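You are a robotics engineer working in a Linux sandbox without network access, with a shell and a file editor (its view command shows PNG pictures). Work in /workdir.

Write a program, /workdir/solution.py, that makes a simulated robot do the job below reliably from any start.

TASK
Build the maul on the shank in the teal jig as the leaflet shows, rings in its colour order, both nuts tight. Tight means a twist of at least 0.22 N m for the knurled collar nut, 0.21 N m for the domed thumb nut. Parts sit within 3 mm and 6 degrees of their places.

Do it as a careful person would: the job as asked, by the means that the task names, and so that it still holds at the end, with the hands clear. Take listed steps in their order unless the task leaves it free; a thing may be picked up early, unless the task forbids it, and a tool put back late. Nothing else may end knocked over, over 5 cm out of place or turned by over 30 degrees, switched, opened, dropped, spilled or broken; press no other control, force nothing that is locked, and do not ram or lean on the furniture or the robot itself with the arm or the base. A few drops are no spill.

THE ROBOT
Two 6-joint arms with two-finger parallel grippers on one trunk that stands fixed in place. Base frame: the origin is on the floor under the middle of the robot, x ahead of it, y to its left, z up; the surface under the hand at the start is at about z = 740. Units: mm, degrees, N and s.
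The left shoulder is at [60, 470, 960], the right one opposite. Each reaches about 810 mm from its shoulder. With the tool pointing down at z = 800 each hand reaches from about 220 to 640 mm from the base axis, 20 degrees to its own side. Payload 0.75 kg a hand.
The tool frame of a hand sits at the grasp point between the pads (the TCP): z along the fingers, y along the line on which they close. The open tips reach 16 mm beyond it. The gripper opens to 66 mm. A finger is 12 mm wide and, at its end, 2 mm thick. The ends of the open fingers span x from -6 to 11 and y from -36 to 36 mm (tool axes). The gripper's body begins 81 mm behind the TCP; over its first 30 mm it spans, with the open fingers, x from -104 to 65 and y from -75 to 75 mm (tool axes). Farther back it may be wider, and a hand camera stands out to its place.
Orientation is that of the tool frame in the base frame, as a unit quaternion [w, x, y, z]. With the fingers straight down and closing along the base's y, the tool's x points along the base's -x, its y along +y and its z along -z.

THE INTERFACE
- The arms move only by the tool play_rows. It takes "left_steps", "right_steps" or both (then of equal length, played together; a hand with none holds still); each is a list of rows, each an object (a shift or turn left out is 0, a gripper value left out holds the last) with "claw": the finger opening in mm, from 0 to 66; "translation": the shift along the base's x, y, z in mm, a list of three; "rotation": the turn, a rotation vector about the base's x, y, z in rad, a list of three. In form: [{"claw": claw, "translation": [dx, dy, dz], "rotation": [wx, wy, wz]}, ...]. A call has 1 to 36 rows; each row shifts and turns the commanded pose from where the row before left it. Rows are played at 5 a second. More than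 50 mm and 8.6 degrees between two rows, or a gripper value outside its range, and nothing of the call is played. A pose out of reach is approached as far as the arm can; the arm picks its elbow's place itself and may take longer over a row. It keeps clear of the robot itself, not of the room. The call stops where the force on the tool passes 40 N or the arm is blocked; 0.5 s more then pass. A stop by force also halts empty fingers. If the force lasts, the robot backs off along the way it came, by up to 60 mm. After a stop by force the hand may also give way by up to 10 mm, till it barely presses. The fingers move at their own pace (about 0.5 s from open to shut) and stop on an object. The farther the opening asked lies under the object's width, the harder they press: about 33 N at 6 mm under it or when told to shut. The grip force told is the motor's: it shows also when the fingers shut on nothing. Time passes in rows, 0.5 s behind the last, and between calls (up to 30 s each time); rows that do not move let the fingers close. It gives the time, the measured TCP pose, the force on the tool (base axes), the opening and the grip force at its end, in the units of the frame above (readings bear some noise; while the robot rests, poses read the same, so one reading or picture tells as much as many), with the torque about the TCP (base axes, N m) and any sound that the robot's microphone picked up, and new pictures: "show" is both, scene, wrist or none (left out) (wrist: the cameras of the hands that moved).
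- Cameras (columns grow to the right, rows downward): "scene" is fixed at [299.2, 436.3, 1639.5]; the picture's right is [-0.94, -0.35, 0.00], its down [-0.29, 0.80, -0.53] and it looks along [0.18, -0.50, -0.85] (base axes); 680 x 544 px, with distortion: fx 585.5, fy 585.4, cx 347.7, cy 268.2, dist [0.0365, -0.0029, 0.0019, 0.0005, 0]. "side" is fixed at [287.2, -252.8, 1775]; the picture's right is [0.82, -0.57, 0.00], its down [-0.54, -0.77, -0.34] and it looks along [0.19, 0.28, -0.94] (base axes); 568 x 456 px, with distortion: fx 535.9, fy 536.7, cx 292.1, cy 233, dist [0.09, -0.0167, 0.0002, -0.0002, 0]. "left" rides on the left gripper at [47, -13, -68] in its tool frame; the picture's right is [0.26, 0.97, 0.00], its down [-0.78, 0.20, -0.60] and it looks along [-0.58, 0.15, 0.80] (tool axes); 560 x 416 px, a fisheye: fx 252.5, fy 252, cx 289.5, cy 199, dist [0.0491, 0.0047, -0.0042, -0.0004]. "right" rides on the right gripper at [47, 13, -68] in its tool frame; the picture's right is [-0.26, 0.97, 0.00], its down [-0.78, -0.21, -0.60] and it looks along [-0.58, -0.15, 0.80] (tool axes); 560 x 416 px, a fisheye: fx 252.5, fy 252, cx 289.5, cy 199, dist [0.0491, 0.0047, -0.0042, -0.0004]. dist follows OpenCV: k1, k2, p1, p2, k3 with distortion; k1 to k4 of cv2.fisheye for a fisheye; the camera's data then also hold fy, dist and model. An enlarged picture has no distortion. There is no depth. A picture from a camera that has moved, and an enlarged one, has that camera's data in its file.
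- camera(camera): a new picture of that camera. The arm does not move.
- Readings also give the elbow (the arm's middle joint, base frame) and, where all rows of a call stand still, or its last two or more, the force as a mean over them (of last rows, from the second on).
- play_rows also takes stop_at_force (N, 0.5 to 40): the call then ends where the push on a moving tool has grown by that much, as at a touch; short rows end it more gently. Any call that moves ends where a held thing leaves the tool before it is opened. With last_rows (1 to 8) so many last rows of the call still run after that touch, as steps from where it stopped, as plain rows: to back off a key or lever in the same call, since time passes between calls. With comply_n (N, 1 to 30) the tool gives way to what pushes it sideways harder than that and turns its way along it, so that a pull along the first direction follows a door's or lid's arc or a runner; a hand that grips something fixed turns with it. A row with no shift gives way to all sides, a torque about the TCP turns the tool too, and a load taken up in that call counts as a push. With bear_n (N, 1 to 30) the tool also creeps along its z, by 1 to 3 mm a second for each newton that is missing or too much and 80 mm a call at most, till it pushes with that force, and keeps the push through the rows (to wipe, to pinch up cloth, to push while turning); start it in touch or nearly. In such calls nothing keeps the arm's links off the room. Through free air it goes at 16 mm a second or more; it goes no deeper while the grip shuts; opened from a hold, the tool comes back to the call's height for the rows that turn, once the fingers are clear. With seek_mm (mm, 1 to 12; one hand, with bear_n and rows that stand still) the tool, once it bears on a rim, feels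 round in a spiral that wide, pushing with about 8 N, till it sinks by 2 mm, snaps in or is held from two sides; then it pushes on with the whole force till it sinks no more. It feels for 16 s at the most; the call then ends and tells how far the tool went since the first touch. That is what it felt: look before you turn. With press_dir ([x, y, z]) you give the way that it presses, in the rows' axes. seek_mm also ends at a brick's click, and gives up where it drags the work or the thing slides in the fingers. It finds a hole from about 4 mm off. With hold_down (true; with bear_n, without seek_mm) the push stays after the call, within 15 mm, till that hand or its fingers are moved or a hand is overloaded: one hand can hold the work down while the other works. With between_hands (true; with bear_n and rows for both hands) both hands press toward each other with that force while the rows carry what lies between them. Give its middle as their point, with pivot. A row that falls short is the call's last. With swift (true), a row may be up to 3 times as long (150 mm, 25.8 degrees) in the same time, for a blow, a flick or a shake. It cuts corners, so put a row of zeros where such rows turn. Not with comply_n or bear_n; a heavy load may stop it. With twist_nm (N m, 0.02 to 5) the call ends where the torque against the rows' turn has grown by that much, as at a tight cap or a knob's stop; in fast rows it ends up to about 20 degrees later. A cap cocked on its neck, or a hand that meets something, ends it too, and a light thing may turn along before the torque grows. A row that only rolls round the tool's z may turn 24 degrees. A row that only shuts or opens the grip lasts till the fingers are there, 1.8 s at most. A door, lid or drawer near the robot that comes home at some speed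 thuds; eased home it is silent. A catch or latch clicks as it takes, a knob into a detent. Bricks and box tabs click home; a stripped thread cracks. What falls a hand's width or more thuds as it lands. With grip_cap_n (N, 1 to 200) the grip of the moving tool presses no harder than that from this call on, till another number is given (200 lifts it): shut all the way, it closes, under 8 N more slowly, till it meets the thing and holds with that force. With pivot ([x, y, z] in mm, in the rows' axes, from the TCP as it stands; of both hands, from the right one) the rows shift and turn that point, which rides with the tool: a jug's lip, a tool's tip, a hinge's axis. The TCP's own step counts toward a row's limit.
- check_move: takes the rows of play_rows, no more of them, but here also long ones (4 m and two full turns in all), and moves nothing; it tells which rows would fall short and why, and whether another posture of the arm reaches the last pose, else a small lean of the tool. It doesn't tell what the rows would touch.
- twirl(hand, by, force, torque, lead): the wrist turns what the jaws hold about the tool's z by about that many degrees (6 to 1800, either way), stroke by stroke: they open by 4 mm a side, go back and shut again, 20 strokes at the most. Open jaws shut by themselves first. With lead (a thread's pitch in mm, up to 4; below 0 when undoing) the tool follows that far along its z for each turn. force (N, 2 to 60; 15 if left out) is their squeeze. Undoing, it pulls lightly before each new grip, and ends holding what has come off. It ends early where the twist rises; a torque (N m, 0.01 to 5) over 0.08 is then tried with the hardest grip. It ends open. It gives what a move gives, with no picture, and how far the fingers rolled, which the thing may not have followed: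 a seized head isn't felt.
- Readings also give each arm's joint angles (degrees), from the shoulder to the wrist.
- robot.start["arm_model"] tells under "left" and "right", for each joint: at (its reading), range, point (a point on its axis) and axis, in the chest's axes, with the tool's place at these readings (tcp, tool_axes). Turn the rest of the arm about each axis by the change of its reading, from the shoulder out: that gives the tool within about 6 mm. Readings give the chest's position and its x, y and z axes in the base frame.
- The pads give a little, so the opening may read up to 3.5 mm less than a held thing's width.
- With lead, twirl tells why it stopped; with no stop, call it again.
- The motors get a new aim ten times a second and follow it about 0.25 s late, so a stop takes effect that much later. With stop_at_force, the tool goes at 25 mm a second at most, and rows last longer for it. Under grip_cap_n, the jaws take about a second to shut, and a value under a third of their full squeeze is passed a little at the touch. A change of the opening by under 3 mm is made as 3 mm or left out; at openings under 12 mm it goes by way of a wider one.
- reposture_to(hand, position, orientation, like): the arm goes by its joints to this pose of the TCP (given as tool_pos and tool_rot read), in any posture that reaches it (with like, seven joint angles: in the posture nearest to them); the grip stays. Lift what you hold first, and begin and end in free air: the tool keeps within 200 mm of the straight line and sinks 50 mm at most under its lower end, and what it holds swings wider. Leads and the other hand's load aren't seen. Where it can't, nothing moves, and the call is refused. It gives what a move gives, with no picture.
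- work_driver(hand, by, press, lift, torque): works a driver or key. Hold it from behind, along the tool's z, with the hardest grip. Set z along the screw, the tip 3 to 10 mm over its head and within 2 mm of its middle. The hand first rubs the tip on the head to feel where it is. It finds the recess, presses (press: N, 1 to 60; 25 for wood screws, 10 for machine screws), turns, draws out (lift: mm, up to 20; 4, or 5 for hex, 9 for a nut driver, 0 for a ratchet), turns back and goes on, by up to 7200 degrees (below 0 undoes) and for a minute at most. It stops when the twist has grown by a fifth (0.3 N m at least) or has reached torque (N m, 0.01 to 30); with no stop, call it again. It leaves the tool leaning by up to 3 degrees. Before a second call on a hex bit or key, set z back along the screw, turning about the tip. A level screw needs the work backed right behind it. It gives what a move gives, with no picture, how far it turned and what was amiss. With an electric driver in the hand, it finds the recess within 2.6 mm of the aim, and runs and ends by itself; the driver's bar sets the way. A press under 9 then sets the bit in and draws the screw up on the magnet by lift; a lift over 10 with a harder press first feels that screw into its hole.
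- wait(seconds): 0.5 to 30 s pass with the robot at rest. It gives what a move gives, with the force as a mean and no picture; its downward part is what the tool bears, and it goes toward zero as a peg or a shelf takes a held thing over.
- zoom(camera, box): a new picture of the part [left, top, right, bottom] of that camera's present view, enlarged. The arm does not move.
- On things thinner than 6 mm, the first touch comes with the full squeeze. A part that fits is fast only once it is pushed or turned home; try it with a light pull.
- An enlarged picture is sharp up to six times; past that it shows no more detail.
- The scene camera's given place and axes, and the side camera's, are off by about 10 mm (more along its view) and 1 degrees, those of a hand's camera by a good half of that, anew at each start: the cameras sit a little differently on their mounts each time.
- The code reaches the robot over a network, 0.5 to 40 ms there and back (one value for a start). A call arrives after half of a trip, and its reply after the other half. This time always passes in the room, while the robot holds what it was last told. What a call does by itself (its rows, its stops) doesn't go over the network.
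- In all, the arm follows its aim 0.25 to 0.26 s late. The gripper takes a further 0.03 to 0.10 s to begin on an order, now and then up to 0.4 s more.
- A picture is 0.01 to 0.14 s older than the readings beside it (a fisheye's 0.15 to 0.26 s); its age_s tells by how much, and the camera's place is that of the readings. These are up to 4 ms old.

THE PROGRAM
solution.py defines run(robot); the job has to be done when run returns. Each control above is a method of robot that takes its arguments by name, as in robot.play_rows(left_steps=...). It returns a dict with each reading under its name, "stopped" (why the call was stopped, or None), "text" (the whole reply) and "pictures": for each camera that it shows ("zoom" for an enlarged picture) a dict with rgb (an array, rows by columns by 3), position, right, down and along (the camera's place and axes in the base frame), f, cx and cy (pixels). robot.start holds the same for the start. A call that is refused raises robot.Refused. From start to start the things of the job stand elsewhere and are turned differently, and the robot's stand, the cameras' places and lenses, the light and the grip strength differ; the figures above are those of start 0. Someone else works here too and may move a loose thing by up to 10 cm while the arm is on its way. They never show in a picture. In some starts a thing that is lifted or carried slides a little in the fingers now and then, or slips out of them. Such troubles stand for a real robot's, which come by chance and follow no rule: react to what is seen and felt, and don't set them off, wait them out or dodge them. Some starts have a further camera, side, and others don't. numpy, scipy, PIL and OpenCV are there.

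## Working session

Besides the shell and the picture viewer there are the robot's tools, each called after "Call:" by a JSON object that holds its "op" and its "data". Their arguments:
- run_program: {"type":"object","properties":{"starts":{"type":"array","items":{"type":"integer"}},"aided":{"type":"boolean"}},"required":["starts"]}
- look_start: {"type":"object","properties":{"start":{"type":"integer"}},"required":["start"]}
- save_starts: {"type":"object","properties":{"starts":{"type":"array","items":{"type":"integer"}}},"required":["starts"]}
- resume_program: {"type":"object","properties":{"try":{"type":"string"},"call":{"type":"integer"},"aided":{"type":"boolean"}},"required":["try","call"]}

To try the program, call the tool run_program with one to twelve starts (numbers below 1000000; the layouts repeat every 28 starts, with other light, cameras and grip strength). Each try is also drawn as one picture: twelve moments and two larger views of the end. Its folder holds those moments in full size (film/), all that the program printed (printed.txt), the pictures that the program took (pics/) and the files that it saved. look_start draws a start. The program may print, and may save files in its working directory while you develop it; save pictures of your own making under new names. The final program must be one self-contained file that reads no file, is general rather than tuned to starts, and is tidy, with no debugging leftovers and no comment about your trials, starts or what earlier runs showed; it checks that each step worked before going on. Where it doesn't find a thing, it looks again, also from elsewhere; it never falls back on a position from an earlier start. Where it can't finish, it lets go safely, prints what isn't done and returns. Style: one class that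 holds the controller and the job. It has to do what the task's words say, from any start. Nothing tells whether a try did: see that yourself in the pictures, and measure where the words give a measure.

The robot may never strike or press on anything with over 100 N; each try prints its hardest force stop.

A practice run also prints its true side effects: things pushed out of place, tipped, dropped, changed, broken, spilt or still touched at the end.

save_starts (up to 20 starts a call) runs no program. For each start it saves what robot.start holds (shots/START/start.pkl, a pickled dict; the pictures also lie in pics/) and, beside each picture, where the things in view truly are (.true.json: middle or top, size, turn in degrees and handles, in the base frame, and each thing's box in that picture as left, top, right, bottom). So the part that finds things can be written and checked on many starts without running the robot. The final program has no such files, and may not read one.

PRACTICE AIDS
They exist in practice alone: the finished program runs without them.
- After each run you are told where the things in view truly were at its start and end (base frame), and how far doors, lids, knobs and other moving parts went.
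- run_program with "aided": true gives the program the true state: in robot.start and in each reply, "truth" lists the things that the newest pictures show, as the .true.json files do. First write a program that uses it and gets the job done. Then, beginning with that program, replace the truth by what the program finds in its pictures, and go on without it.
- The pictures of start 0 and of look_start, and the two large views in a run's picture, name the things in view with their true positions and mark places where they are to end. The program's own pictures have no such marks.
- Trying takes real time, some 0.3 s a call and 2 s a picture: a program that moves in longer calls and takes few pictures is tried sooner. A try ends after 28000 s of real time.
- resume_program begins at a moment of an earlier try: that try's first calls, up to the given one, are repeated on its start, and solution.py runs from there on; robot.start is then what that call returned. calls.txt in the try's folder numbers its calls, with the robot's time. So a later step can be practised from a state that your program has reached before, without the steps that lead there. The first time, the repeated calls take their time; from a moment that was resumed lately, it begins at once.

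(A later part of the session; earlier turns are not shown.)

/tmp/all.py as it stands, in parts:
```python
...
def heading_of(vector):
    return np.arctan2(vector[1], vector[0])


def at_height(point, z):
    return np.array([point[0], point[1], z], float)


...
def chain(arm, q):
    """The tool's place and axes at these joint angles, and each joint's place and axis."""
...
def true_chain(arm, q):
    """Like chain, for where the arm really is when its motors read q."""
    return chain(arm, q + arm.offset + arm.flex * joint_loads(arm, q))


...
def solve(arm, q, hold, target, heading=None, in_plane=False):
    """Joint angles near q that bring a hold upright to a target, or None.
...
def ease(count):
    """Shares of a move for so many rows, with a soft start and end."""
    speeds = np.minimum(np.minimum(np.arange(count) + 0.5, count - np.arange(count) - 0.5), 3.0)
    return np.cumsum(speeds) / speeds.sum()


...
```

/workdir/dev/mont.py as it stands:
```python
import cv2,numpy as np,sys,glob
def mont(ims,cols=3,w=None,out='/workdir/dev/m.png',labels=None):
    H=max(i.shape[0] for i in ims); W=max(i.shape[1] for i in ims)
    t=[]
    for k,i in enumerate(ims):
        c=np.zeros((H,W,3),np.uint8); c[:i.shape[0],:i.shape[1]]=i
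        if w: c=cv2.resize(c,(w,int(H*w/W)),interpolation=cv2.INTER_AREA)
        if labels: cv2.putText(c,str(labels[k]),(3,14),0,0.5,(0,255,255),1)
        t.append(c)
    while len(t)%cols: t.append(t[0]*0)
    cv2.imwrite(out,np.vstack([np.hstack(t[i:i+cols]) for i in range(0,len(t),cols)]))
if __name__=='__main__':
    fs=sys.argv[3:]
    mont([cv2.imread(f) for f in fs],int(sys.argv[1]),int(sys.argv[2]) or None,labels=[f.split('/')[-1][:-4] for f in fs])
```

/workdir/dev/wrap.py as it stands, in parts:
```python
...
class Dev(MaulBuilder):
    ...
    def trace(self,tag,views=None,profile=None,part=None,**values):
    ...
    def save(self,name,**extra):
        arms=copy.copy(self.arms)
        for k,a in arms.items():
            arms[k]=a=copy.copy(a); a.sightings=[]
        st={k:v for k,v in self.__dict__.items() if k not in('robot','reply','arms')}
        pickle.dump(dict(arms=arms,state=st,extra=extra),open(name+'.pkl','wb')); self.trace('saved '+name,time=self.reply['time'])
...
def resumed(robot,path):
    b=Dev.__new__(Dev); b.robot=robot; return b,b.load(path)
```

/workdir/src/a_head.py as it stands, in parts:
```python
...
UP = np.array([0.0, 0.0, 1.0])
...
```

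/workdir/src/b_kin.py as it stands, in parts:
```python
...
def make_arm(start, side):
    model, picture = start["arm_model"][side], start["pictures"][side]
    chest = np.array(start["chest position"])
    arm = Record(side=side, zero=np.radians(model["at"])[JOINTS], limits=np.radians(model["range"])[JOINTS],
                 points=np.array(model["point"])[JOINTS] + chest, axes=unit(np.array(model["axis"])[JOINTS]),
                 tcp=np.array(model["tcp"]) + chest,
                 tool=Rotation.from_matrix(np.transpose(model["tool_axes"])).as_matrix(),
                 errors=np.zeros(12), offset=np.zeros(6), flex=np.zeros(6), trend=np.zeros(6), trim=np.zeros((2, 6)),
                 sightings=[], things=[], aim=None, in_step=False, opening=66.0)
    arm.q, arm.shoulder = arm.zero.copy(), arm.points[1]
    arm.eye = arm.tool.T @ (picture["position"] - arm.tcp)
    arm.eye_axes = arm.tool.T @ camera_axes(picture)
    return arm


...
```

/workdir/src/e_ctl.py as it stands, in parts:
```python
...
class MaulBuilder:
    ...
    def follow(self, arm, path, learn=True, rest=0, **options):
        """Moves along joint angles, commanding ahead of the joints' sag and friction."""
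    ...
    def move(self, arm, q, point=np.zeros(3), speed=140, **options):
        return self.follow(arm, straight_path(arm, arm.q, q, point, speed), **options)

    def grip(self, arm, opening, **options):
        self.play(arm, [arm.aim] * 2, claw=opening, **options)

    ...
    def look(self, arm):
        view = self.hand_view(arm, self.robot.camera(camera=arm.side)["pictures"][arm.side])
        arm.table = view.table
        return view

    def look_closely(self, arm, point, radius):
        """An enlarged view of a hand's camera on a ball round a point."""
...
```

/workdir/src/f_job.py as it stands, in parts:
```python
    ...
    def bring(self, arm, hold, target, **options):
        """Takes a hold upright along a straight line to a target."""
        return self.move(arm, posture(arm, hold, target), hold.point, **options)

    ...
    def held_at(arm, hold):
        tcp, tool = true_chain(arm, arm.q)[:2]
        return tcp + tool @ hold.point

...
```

```bash
cd /workdir; cat runs/012_start3/trace.txt; grep -v ' in \| over \| down ' runs/012_start6/trace.txt; ls runs/012_start3 | tr '\n' ' '; tail -2 runs/012_start3/calls.txt | cut -c1-200; python3 dev/mont.py 5 380 runs/012_start3/t*_{shank,held,seat}.jpg
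```

```text
61 survey errors=[-0.03 -0.90 0.55 -0.78 -2.00 1.50 0.10 -0.05 0.44 0.07 -0.07 -0.09] shank=[522.78 -76.00 765.00] lean=48 things=blu red gre red bro bro bla bla bro bei bei res=[1.50 3.81 5.56]
129 survey errors=[0.02 -0.21 0.45 -1.45 1.05 -0.90 -0.03 -0.05 -0.23 -0.36 0.20 -0.01] shank=[513.59 -83.72 765.00] lean=35 things=col pom hea thu was pom res=[2.23 3.64 4.32]
135 saved surveyed time=135.00
135 == head 
138 pick off=[1.22 -1.06 2.76] colour=0.77 score=0.75 share=1.00 tilt=[-0.05 -0.18] #0 #1
142 down miss=[0.50 0.07 0.18]
143 grip width=51.30 miss=[0.60 0.43 0.69]
151 shank off=[0.55 -0.62 0.18] score=0.39 share=0.32 tilt=[0.05 -0.09] #2
151 shank off=[0.52 -0.20 2.02] score=0.47 share=0.25 tilt=[0.02 -0.05] #3
151 held off=[3.02 -0.98 0.31] score=0.28 share=0.99 tilt=[-1.07 -0.15] #4 #5
152 over miss=[1.25 -0.53 4.50]
154 over miss=[0.63 -1.15 1.31]
154 over miss=[0.26 -1.05 1.72]
156 over miss=[0.86 -0.73 1.84]
158 in depth=12 miss=[0.59 -2.07 -0.34] force=[0.10 0.70 0.80]
159 in depth=24 miss=[0.76 -1.90 -0.73] force=[-0.10 0.90 2.40]
161 in depth=49 miss=[0.09 -1.65 -0.50] force=[0.60 0.40 1.80]
163 in depth=74 miss=[-0.84 -0.67 -0.96] force=[0.80 0.80 1.70]
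165 in depth=99 miss=[-0.95 -1.22 -0.35] force=[1.70 1.00 3.00]
167 in depth=124 miss=[-1.39 -0.71 -0.96] force=[0.50 0.50 2.20]
169 in depth=149 miss=[-1.17 -0.74 -1.53] force=[0.50 0.70 2.40]
170 in depth=174 miss=[-1.00 -0.99 -2.37] force=[0.10 0.30 2.30]
172 in depth=188.00 miss=[-1.50 -1.25 -1.78] force=[-1.10 -1.10 3.70]
175 seat off=[-0.87 -0.40 3.60] score=0.53 share=1.00 tilt=[-0.01 -0.24] #6
178 == washer 
182 pick off=[0.28 -0.32 2.16] colour=0.49 score=0.72 share=1.00 tilt=[-0.09 -0.02] #7 #8
185 down miss=[-1.22 1.31 -0.28]
186 grip width=44.70 miss=[-0.77 1.11 0.11]
194 shank off=[0.05 -0.76 -0.00] score=0.66 share=0.17 tilt=[0.02 -0.10] #9
194 shank off=[0.58 0.34 0.87] score=0.41 share=0.39 tilt=[0.01 -0.01] #10
194 held off=[-1.05 0.11 0.11] score=0.37 share=0.91 tilt=[0.61 0.31] #11 #12
196 over miss=[-0.28 0.21 0.07]
197 over miss=[0.43 0.45 2.96]
199 in depth=12 miss=[0.75 -0.27 1.41] force=[1.20 0.90 2.40]
201 in depth=24 miss=[0.70 -0.52 2.08] force=[-0.30 0.00 2.20]
202 in depth=49 miss=[0.62 -0.54 1.55] force=[1.10 1.00 2.50]
204 in depth=74 miss=[0.59 -0.20 2.03] force=[1.00 1.10 1.40]
206 in depth=99 miss=[0.43 -0.13 0.77] force=[-0.20 1.30 1.30]
208 in depth=124 miss=[0.39 -0.40 0.70] force=[0.90 0.10 2.10]
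208 in depth=128.00 miss=[-0.52 -1.08 -3.28] force=[-0.20 0.70 5.20]
213 seat off=[-2.87 -1.42 3.62] score=0.41 share=1.00 tilt=[-1.05 0.64] #13
215 == collar nut 
218 pick off=[1.26 -1.12 1.95] colour=0.87 score=0.69 share=1.00 tilt=[0.06 0.03] #14 #15
222 down miss=[-0.43 0.56 -0.85]
223 grip width=34.50 miss=[-0.69 0.21 -0.94]
230 shank off=[0.22 -0.44 -0.00] score=0.71 share=0.24 tilt=[0.05 -0.09] #16
230 shank off=[0.47 0.11 1.39] score=0.30 share=0.34 tilt=[0.00 -0.03] #17
230 held off=[0.62 -0.06 -1.31] score=0.36 share=0.86 tilt=[-0.02 0.13] #18 #19
232 over miss=[0.99 -1.05 3.42]
233 over miss=[0.57 -0.65 0.67]
234 over miss=[0.32 -0.44 0.14]
236 in depth=12 miss=[0.10 0.81 2.98] force=[0.60 0.60 0.80]
237 in depth=24 miss=[0.32 0.79 1.62] force=[0.70 0.80 1.70]
239 in depth=49 miss=[0.84 1.01 1.48] force=[0.90 0.20 0.90]
240 in depth=74 miss=[-0.29 0.18 1.02] force=[0.70 -0.10 1.10]
242 in depth=99 miss=[-0.35 0.66 0.92] force=[0.50 1.20 1.10]
244 in depth=111.00 miss=[0.30 -0.25 0.29] force=[0.80 0.50 2.10]
244 saved nut time=243.50
63 survey errors=[-0.02 -0.60 0.21 4.16 0.46 0.72 0.02 -0.02 0.41 -0.13 -0.02 0.02] shank=[500.69 -92.69 765.00] lean=48 things=blu red red gre bro bla bla bro bro bei bei thu res=[2.11 5.00 11.73]
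132 survey errors=[0.01 -0.50 0.68 5.51 -1.37 -0.02 -0.02 -0.11 -0.01 -0.09 -0.16 -0.03] shank=[507.81 -61.52 765.00] lean=35 things=pom was hea thu bei pom col res=[2.66 7.47 10.41]
139 saved surveyed time=138.80
139 == head 
142 pick off=[0.28 -0.00 2.71] colour=0.36 score=0.77 share=1.00 tilt=[-0.11 -0.05] #0 #1
147 grip width=50.70 miss=[1.02 0.04 0.86]
154 shank off=[-0.45 0.87 -0.04] score=0.47 share=0.40 tilt=[0.02 0.00] #2
154 shank off=[0.88 0.24 1.52] score=0.52 share=0.31 tilt=[0.02 -0.03] #3
154 held off=[1.13 0.14 0.29] score=0.46 share=0.95 tilt=[0.37 0.07] #4 #5
178 seat off=[-1.21 -1.89 0.40] score=0.55 share=1.00 tilt=[0.11 -0.06] #6
181 == washer 
184 pick off=[0.49 0.18 2.41] colour=0.67 score=0.74 share=1.00 tilt=[-0.14 -0.23] #7 #8
190 grip width=44.40 miss=[-0.80 -0.83 -0.60]
198 shank off=[-0.40 0.42 -0.00] score=0.57 share=0.16 tilt=[-0.04 0.05] #9
198 shank off=[0.80 0.36 1.38] score=0.52 share=0.38 tilt=[0.00 -0.03] #10
198 held off=[0.64 0.13 -0.42] score=0.43 share=0.87 tilt=[-0.29 -0.75] #11 #12
216 seat off=[-0.78 -1.18 0.63] score=0.43 share=1.00 tilt=[-0.20 0.17] #13
219 == collar nut 
221 pick off=[-0.65 -0.31 0.57] colour=0.44 score=0.73 share=1.00 tilt=[0.14 0.07] #14 #15
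226 grip width=35.10 miss=[-1.26 0.10 -0.07]
234 shank off=[-0.28 0.51 -0.01] score=0.52 share=0.26 tilt=[-0.02 0.04] #16
234 shank off=[0.81 0.37 1.30] score=0.59 share=0.36 tilt=[0.02 -0.00] #17
234 held off=[3.17 0.05 -0.47] score=0.45 share=0.86 tilt=[-0.24 -0.97] #18 #19
247 saved nut time=247.10
calls.txt film film.png nut.pkl pics printed.txt solution.py surveyed.pkl t000_pick.jpg t001_pick.jpg t002_shank.jpg t003_shank.jpg t004_held.jpg t005_held.jpg t006_seat.jpg t007_pick.jpg t008_pick.jpg t009_shank.jpg t010_shank.jpg t011_held.jpg t012_held.jpg t013_seat.jpg t014_pick.jpg t015_pick.jpg t016_shank.jpg t017_shank.jpg t018_held.jpg t019_held.jpg trace.txt 123 242.2 s play_rows
124 243.5 s play_rows
```

View /workdir/dev/m.png

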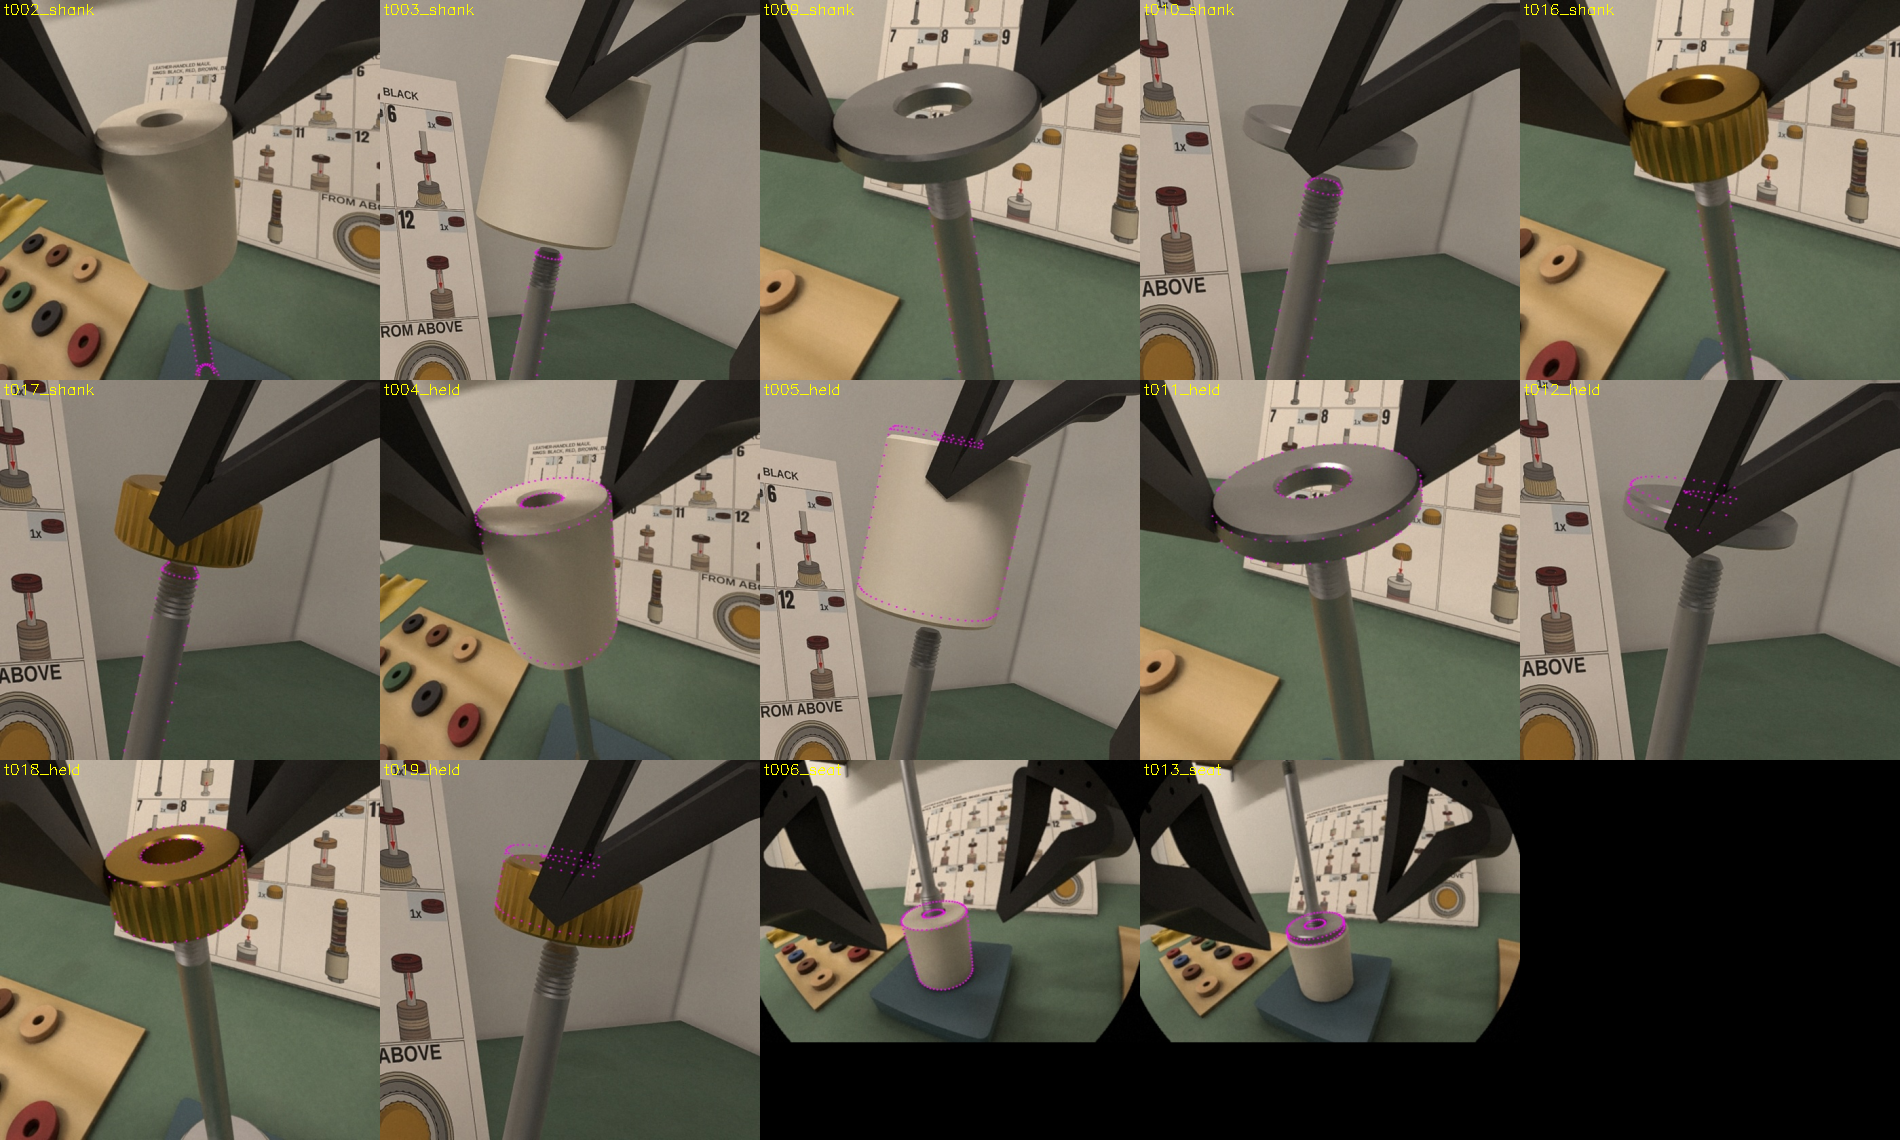

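```bash
cd /workdir && cat > dev/e7.py <<'E'
def arc(arm,hold,target,first,last,drop=0.0,step=7.5):
    o=heading_of(target-arm.shoulder); q=arm.q; path=[]
    for s in ease(int(np.ceil(abs(last-first)/step))+3):
        q=solve(arm,q,hold,target-s*drop*UP,o+np.radians(first+s*(last-first))); path.append(q)
    return path
def run(robot):
    b,x=resumed(robot,'/workdir/runs/012_start3/nut.pkl'); hold,foot=x['hold'],x['foot']
    a=b.arms['right']; L=b.arms['left']
    def say(tag):
        t=[t for t in b.reply.get('truth',[]) if 'collar' in t['name']]
        b.trace(tag,at=b.held_at(a,hold)-at_height(foot,0),aimz=(lambda c:(c[0]+c[1]@hold.point)[2])(true_chain(a,a.aim)),head=np.degrees(heading_of(chain(a,a.q)[1][:,1])-heading_of(chain(a,a.aim)[1][:,1])),w=a.opening,ff=b.reply['right_finger_force'],F=b.reply['right_contact_force'],T=b.reply['right_torque'],truth=[t[0]['centre']+[t[0]['yaw'],t[0]['tilt']]] if t else None,stop=b.reply['stopped'],snd=b.reply.get('sound'))
    b.look(L); say('start')
    for z in (844,841,838,836):
        b.bring(a,hold,at_height(foot,z),speed=15,learn=False,rest=1); say(f'z{z}')
    b.trace('obs',[b.look_closely(L,at_height(L.shank.base,845),40)])
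    b.move(L,L.home)
    z=836
    b.follow(a,arc(a,hold,at_height(foot,z),0,45),learn=False,rest=1); say('back')
    for i in range(8):
        b.follow(a,arc(a,hold,at_height(foot,z),45,-45,0.5),learn=False,rest=1); say('turn')
        z-=0.5
        b.grip(a,46); say('open')
        if i==0: z=839
        b.follow(a,arc(a,hold,at_height(foot,z),-45,45),learn=False,rest=1)
        b.trace('obs',[b.look_closely(a,at_height(foot,845),40)])
        b.grip(a,0,grip_cap_n=12); say('shut')
    b.save('nut',hold=hold,foot=foot,z=z)
    print(b.reply['text'])
E
dev/mk e7
```

```text
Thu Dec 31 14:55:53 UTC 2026
```

Call:
{"op": "resume_program", "data": {"try": "012_start3", "call": 124, "aided": true}}

```text
start 3: the program crashed; ended at 251 s after 5 calls; force stops 0; side effects: maul collar is still touched; picture: runs/013_start3/film.png
truly, at the start (base frame, mm): maul head middle [594.0, -329.0, 776.0], turned 70.0 degrees; steel head washer middle [551.0, -449.0, 757.0], turned 70.0 degrees; black leather ring middle [517.0, 133.0, 751.0], turned 90.0 degrees; red leather ring middle [452.0, 263.0, 751.0], turned 90.0 degrees; brown leather ring middle [584.0, 197.0, 751.0], turned 90.0 degrees; beige leather ring middle [451.0, 68.0, 751.0], turned 90.0 degrees; brown leather ring middle [518.0, 263.0, 751.0], turned 90.0 degrees; beige leather ring middle [583.0, 132.0, 751.0], turned 90.0 degrees; brown leather ring middle [451.0, 133.0, 751.0], turned 90.0 degrees; red leather ring middle [517.0, 68.0, 751.0], turned 90.0 degrees; black leather ring middle [584.0, 262.0, 751.0], turned 90.0 degrees; pommel ring middle [479.0, -352.0, 750.0], turned 70.0 degrees; knurled collar nut middle [503.0, -284.0, 754.0], turned 70.0 degrees; domed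 thumb nut middle [456.0, -418.0, 756.0], turned 70.0 degrees; maul shank middle [515.0, -80.0, 856.0], turned -90.0 degrees; blue leather ring middle [452.0, 198.0, 751.0], turned 90.0 degrees
truly, at the end (base frame, mm): maul head middle [515.0, -80.0, 795.0], turned 94.0 degrees; steel head washer middle [516.0, -79.0, 828.0], turned 109.0 degrees; black leather ring middle [517.0, 133.0, 751.0], turned 90.0 degrees; red leather ring middle [452.0, 263.0, 751.0], turned 90.0 degrees; brown leather ring middle [584.0, 197.0, 751.0], turned 90.0 degrees; beige leather ring middle [451.0, 68.0, 751.0], turned 90.0 degrees; brown leather ring middle [518.0, 263.0, 751.0], turned 90.0 degrees; beige leather ring middle [583.0, 132.0, 751.0], turned 90.0 degrees; brown leather ring middle [451.0, 133.0, 751.0], turned 90.0 degrees; red leather ring middle [517.0, 68.0, 751.0], turned 90.0 degrees; black leather ring middle [584.0, 262.0, 751.0], turned 90.0 degrees; pommel ring middle [479.0, -352.0, 750.0], turned 70.0 degrees; knurled collar nut middle [516.0, -79.0, 851.0], turned 86.0 degrees; domed thumb nut middle [456.0, -418.0, 756.0], turned 70.0 degrees; maul shank middle [517.0, -79.0, 856.0], turned -91.0 degrees; maul jig middle [515.0, -80.0, 752.0], turned -90.0 degrees
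Traceback (most recent call last):
  File "solution.py", line 853, in run
    b.trace('obs',[b.look_closely(L,at_height(L.shank.base,845),40)])
                   ~~~~~~~~~~~~~~^^^^^^^^^^^^^^^^^^^^^^^^^^^^^^^^^^
  File "solution.py", line 642, in look_closely
    wide = self.hand_view(arm, self.robot.start["pictures"][arm.side])
                               ~~~~~~~~~~~~~~~~~~~~~~~~~~~~^^^^^^^^^^
KeyError: 'left'
```

```bash
cd /workdir && cat runs/013_start3/trace.txt; sed -i 's/self.robot.start\["pictures"\]\[arm.side\]/arm.picture/' src/e_ctl.py src/f_job.py && sed -i 's/arm = Record(side=side, zero/arm = Record(side=side, picture=picture, zero/' src/b_kin.py && sed -i "s/^    def say(tag):/    for h in (a,L): h.picture=robot.camera(camera=h.side)['pictures'][h.side]\n    def say(tag):/" dev/e7.py && dev/mk e7
```

```text
244 start at=[-0.40 0.28 846.73] aimz=851.91 head=0.19 w=34.50 ff=22.10 F=[1.60 1.10 2.30] T=[-0.12 0.13 0.05] truth=[514.00 -80.00 851.00 87.00 1.00] stop=None snd=None
245 z844 at=[0.76 0.37 846.52] aimz=855.47 head=0.06 w=34.50 ff=21.40 F=[-4.50 -5.60 1.20] T=[0.08 -0.05 0.04] truth=[515.00 -80.00 851.00 86.00 0.00] stop=None snd=None
247 z841 at=[2.56 1.80 846.16] aimz=845.93 head=0.29 w=34.50 ff=22.10 F=[1.50 1.30 10.00] T=[-0.18 0.21 -0.04] truth=[516.00 -79.00 851.00 86.00 1.00] stop=None snd=None
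249 z838 at=[2.48 1.79 846.16] aimz=841.86 head=0.25 w=34.50 ff=21.80 F=[-2.10 -2.60 9.90] T=[0.10 -0.17 0.07] truth=[516.00 -79.00 851.00 86.00 1.00] stop=None snd=None
251 z836 at=[2.79 2.06 846.11] aimz=839.85 head=0.24 w=34.50 ff=21.80 F=[-2.40 -2.40 11.80] T=[-0.14 0.16 0.03] truth=[516.00 -79.00 851.00 86.00 1.00] stop=None snd=None
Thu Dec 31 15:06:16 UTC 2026
```

Call:
{"op": "resume_program", "data": {"try": "012_start3", "call": 124, "aided": true}}

```text
start 3: the program ran to its end; ended at 337 s after 50 calls; force stops 0; side effects: maul collar is still touched; picture: runs/014_start3/film.png
truly, at the start (base frame, mm): maul head middle [594.0, -329.0, 776.0], turned 70.0 degrees; steel head washer middle [551.0, -449.0, 757.0], turned 70.0 degrees; black leather ring middle [517.0, 133.0, 751.0], turned 90.0 degrees; red leather ring middle [452.0, 263.0, 751.0], turned 90.0 degrees; brown leather ring middle [584.0, 197.0, 751.0], turned 90.0 degrees; beige leather ring middle [451.0, 68.0, 751.0], turned 90.0 degrees; brown leather ring middle [518.0, 263.0, 751.0], turned 90.0 degrees; beige leather ring middle [583.0, 132.0, 751.0], turned 90.0 degrees; brown leather ring middle [451.0, 133.0, 751.0], turned 90.0 degrees; red leather ring middle [517.0, 68.0, 751.0], turned 90.0 degrees; black leather ring middle [584.0, 262.0, 751.0], turned 90.0 degrees; pommel ring middle [479.0, -352.0, 750.0], turned 70.0 degrees; knurled collar nut middle [503.0, -284.0, 754.0], turned 70.0 degrees; domed thumb nut middle [456.0, -418.0, 756.0], turned 70.0 degrees; maul shank middle [515.0, -80.0, 856.0], turned -90.0 degrees; blue leather ring middle [452.0, 198.0, 751.0], turned 90.0 degrees
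truly, at the end (base frame, mm): maul head middle [515.0, -80.0, 795.0], turned 93.0 degrees; steel head washer middle [516.0, -80.0, 828.0], turned 108.0 degrees; black leather ring middle [517.0, 133.0, 751.0], turned 90.0 degrees; red leather ring middle [452.0, 263.0, 751.0], turned 90.0 degrees; brown leather ring middle [584.0, 197.0, 751.0], turned 90.0 degrees; beige leather ring middle [451.0, 68.0, 751.0], turned 90.0 degrees; brown leather ring middle [518.0, 263.0, 751.0], turned 90.0 degrees; beige leather ring middle [583.0, 132.0, 751.0], turned 90.0 degrees; brown leather ring middle [451.0, 133.0, 751.0], turned 90.0 degrees; red leather ring middle [517.0, 68.0, 751.0], turned 90.0 degrees; black leather ring middle [584.0, 262.0, 751.0], turned 90.0 degrees; pommel ring middle [479.0, -352.0, 750.0], turned 70.0 degrees; knurled collar nut middle [516.0, -80.0, 847.0], turned 101.0 degrees; domed thumb nut middle [456.0, -418.0, 756.0], turned 70.0 degrees; maul shank middle [516.0, -80.0, 856.0], turned -91.0 degrees; maul jig middle [515.0, -80.0, 752.0], turned -90.0 degrees
time: 337.2
left_tool_pos: [377.2, 297.7, 1024.5]
left_tool_rot: [0.088, 0.244, 0.965, -0.023]
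left_contact_force: [-0.6, 0.5, 0.1]
left_mean force: [0.33, -0.29, -0.33]
left_torque: [-0.02, -0.02, 0.03]
left_grip_width: 66.1
left_finger_force: 0.2
left_joint angles: [28.4, -6.0, 0.0, 104.3, 0.1, 71.3, -0.1]
left_elbow: [85.1, 457.0, 1265.0]
right_tool_pos: [517.7, -83.1, 856.0]
right_tool_rot: [0.229, -0.632, 0.711, 0.208]
right_contact_force: [-3.8, -2.7, 3.2]
right_mean force: [-5.63, -3.11, 1.77]
right_torque: [-0.08, 0.17, 0.14]
right_grip_width: 34.5
right_finger_force: 10.6
right_joint angles: [31.3, 42.6, 0.0, 71.4, 38.1, 49.1, -73.4]
right_elbow: [270.9, -342.0, 1139.8]
right joints allow a turn about the tool's z of: [240.0, -100.0]
chest position: [-0.1, -0.2, 960.1]
chest axes: [[1.0, 0.0, 0.0001], [0.0, 1.0, 0.0], [-0.0001, 0.0, 1.0]]
```

```bash
cd /workdir; cat runs/014_start3/trace.txt; python3 dev/mont.py 5 380 runs/014_start3/t*.jpg
```

```text
244 start at=[-0.40 0.28 846.73] aimz=851.91 head=0.19 w=34.50 ff=22.10 F=[1.60 1.10 2.30] T=[-0.12 0.13 0.05] truth=[514.00 -80.00 851.00 87.00 1.00] stop=None snd=None
245 z844 at=[0.92 0.37 846.56] aimz=855.47 head=0.02 w=34.50 ff=21.40 F=[-4.40 -5.20 0.90] T=[0.11 -0.07 0.03] truth=[515.00 -80.00 851.00 86.00 0.00] stop=None snd=None
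247 z841 at=[2.37 1.60 846.21] aimz=845.93 head=0.22 w=34.50 ff=22.10 F=[0.20 0.20 9.10] T=[-0.19 0.21 -0.05] truth=[516.00 -79.00 851.00 86.00 1.00] stop=None snd=None
249 z838 at=[2.42 1.71 846.14] aimz=841.86 head=0.20 w=34.50 ff=21.70 F=[-2.70 -2.00 10.00] T=[0.11 -0.19 0.04] truth=[516.00 -79.00 851.00 86.00 1.00] stop=None snd=None
251 z836 at=[2.87 2.22 846.24] aimz=839.85 head=0.20 w=34.50 ff=21.80 F=[-0.10 -0.60 11.40] T=[-0.13 0.18 0.03] truth=[517.00 -79.00 851.00 86.00 1.00] stop=None snd=None
251 obs  #20
257 back at=[0.70 4.51 841.91] aimz=846.30 head=-1.27 w=34.50 ff=21.80 F=[-7.00 -2.90 4.20] T=[-0.07 -0.19 -0.46] truth=[515.00 -80.00 851.00 92.00 0.00] stop=None snd=None
261 turn at=[5.03 -0.95 841.03] aimz=845.77 head=0.06 w=34.50 ff=21.70 F=[-3.50 -6.00 3.90] T=[0.07 -0.08 0.14] truth=[515.00 -80.00 851.00 7.00 0.00] stop=None snd=None
262 open at=[1.43 0.76 836.25] aimz=845.77 head=0.07 w=46.40 ff=0.00 F=[-4.40 -5.30 1.80] T=[0.06 -0.09 0.09] truth=[515.00 -80.00 851.00 7.00 0.00] stop=None snd=None
265 obs  #21
267 shut at=[0.66 -1.54 837.89] aimz=849.33 head=0.28 w=34.80 ff=10.70 F=[-2.80 -1.60 0.80] T=[0.02 0.21 0.02] truth=[516.00 -80.00 851.00 8.00 0.00] stop=None snd=None
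271 turn at=[-1.08 0.18 837.03] aimz=848.79 head=-0.10 w=34.50 ff=11.30 F=[-6.50 -7.30 1.10] T=[0.12 0.06 0.09] truth=[515.00 -80.00 850.00 -80.00 0.00] stop=None snd=None
272 open at=[-0.17 1.24 838.52] aimz=848.79 head=-0.19 w=45.50 ff=0.00 F=[-6.00 -6.60 1.10] T=[0.08 -0.07 0.08] truth=[515.00 -80.00 850.00 -80.00 0.00] stop=None snd=None
276 obs  #22
277 shut at=[0.76 0.00 837.11] aimz=848.83 head=0.36 w=34.50 ff=10.80 F=[-7.40 -4.30 -0.30] T=[0.09 -0.09 -0.10] truth=[516.00 -80.00 850.00 -80.00 1.00] stop=None snd=None
281 turn at=[-0.13 0.02 836.33] aimz=848.29 head=-0.41 w=34.50 ff=10.60 F=[-4.80 -7.40 0.40] T=[0.26 0.00 0.05] truth=[515.00 -80.00 850.00 -170.00 0.00] stop=None snd=None
282 open at=[0.45 -0.07 836.91] aimz=848.29 head=-0.30 w=45.50 ff=0.00 F=[-0.20 -1.20 1.90] T=[-0.08 0.11 -0.10] truth=[515.00 -80.00 850.00 -170.00 0.00] stop=None snd=None
286 obs  #23
287 shut at=[0.62 -0.50 836.81] aimz=848.32 head=0.09 w=34.50 ff=10.80 F=[-7.00 -4.30 0.80] T=[0.08 -0.08 -0.12] truth=[516.00 -80.00 850.00 -170.00 1.00] stop=None snd=None
291 turn at=[0.36 0.30 836.23] aimz=847.78 head=0.12 w=34.50 ff=10.80 F=[-7.60 -7.70 1.50] T=[0.04 0.03 0.06] truth=[516.00 -79.00 849.00 101.00 1.00] stop=None snd=None
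292 open at=[0.52 0.67 836.01] aimz=847.78 head=0.09 w=45.50 ff=0.00 F=[-5.40 -6.00 0.50] T=[-0.12 0.02 -0.02] truth=[515.00 -80.00 849.00 101.00 0.00] stop=None snd=None
296 obs  #24
297 shut at=[1.25 -0.24 835.69] aimz=847.82 head=0.24 w=34.50 ff=10.90 F=[-6.70 -5.30 2.10] T=[-0.03 0.00 -0.08] truth=[517.00 -80.00 849.00 101.00 1.00] stop=None snd=None
301 turn at=[-0.59 0.11 834.81] aimz=847.28 head=-0.14 w=34.50 ff=10.70 F=[-5.80 -7.60 1.30] T=[0.15 0.02 0.04] truth=[515.00 -80.00 849.00 11.00 0.00] stop=None snd=None
302 open at=[-0.21 0.67 835.33] aimz=847.28 head=-0.20 w=45.50 ff=0.10 F=[-5.60 -7.10 0.60] T=[0.02 -0.02 0.06] truth=[515.00 -80.00 849.00 11.00 0.00] stop=None snd=None
306 obs  #25
307 shut at=[1.19 1.03 836.00] aimz=847.31 head=0.22 w=34.50 ff=11.20 F=[-1.50 -1.20 3.20] T=[-0.09 0.18 0.15] truth=[516.00 -79.00 849.00 11.00 1.00] stop=None snd=None
311 turn at=[0.10 0.27 835.13] aimz=846.78 head=-0.18 w=34.50 ff=10.90 F=[-5.80 -7.00 1.50] T=[0.19 0.00 0.12] truth=[515.00 -80.00 848.00 -80.00 0.00] stop=None snd=None
312 open at=[-0.22 0.95 835.29] aimz=846.78 head=-0.42 w=45.50 ff=0.00 F=[-5.70 -6.00 0.80] T=[0.07 -0.06 0.07] truth=[515.00 -80.00 848.00 -80.00 0.00] stop=None snd=None
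316 obs  #26
317 shut at=[0.79 -0.11 834.88] aimz=846.81 head=0.34 w=34.50 ff=11.10 F=[-3.90 -3.00 2.60] T=[-0.09 0.19 0.09] truth=[516.00 -80.00 848.00 -79.00 1.00] stop=None snd=None
321 turn at=[0.04 0.36 834.30] aimz=846.27 head=0.41 w=34.50 ff=11.00 F=[-6.90 -7.80 1.00] T=[0.08 -0.01 0.10] truth=[516.00 -80.00 848.00 -169.00 0.00] stop=None snd=None
322 open at=[1.02 0.20 835.31] aimz=846.27 head=-0.44 w=45.50 ff=0.00 F=[-5.20 -6.40 0.70] T=[0.07 -0.08 0.04] truth=[515.00 -80.00 848.00 -169.00 0.00] stop=None snd=None
326 obs  #27
327 shut at=[1.04 0.32 834.67] aimz=846.30 head=0.26 w=34.50 ff=11.40 F=[-5.00 -2.20 2.70] T=[-0.01 0.19 0.13] truth=[516.00 -80.00 848.00 -169.00 1.00] stop=None snd=None
331 turn at=[0.78 0.24 834.11] aimz=845.77 head=0.13 w=34.50 ff=10.90 F=[-6.30 -7.60 0.80] T=[0.10 -0.02 0.08] truth=[516.00 -80.00 847.00 101.00 1.00] stop=None snd=None
332 open at=[1.23 0.73 834.60] aimz=845.77 head=0.09 w=45.50 ff=0.10 F=[-5.30 -5.40 1.30] T=[-0.04 -0.04 0.00] truth=[515.00 -80.00 847.00 101.00 0.00] stop=None snd=None
336 obs  #28
337 shut at=[0.90 0.52 834.15] aimz=845.80 head=0.15 w=34.50 ff=10.60 F=[-3.80 -2.70 3.20] T=[-0.08 0.17 0.14] truth=[516.00 -80.00 847.00 101.00 1.00] stop=None snd=None
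337 saved nut time=337.20
```

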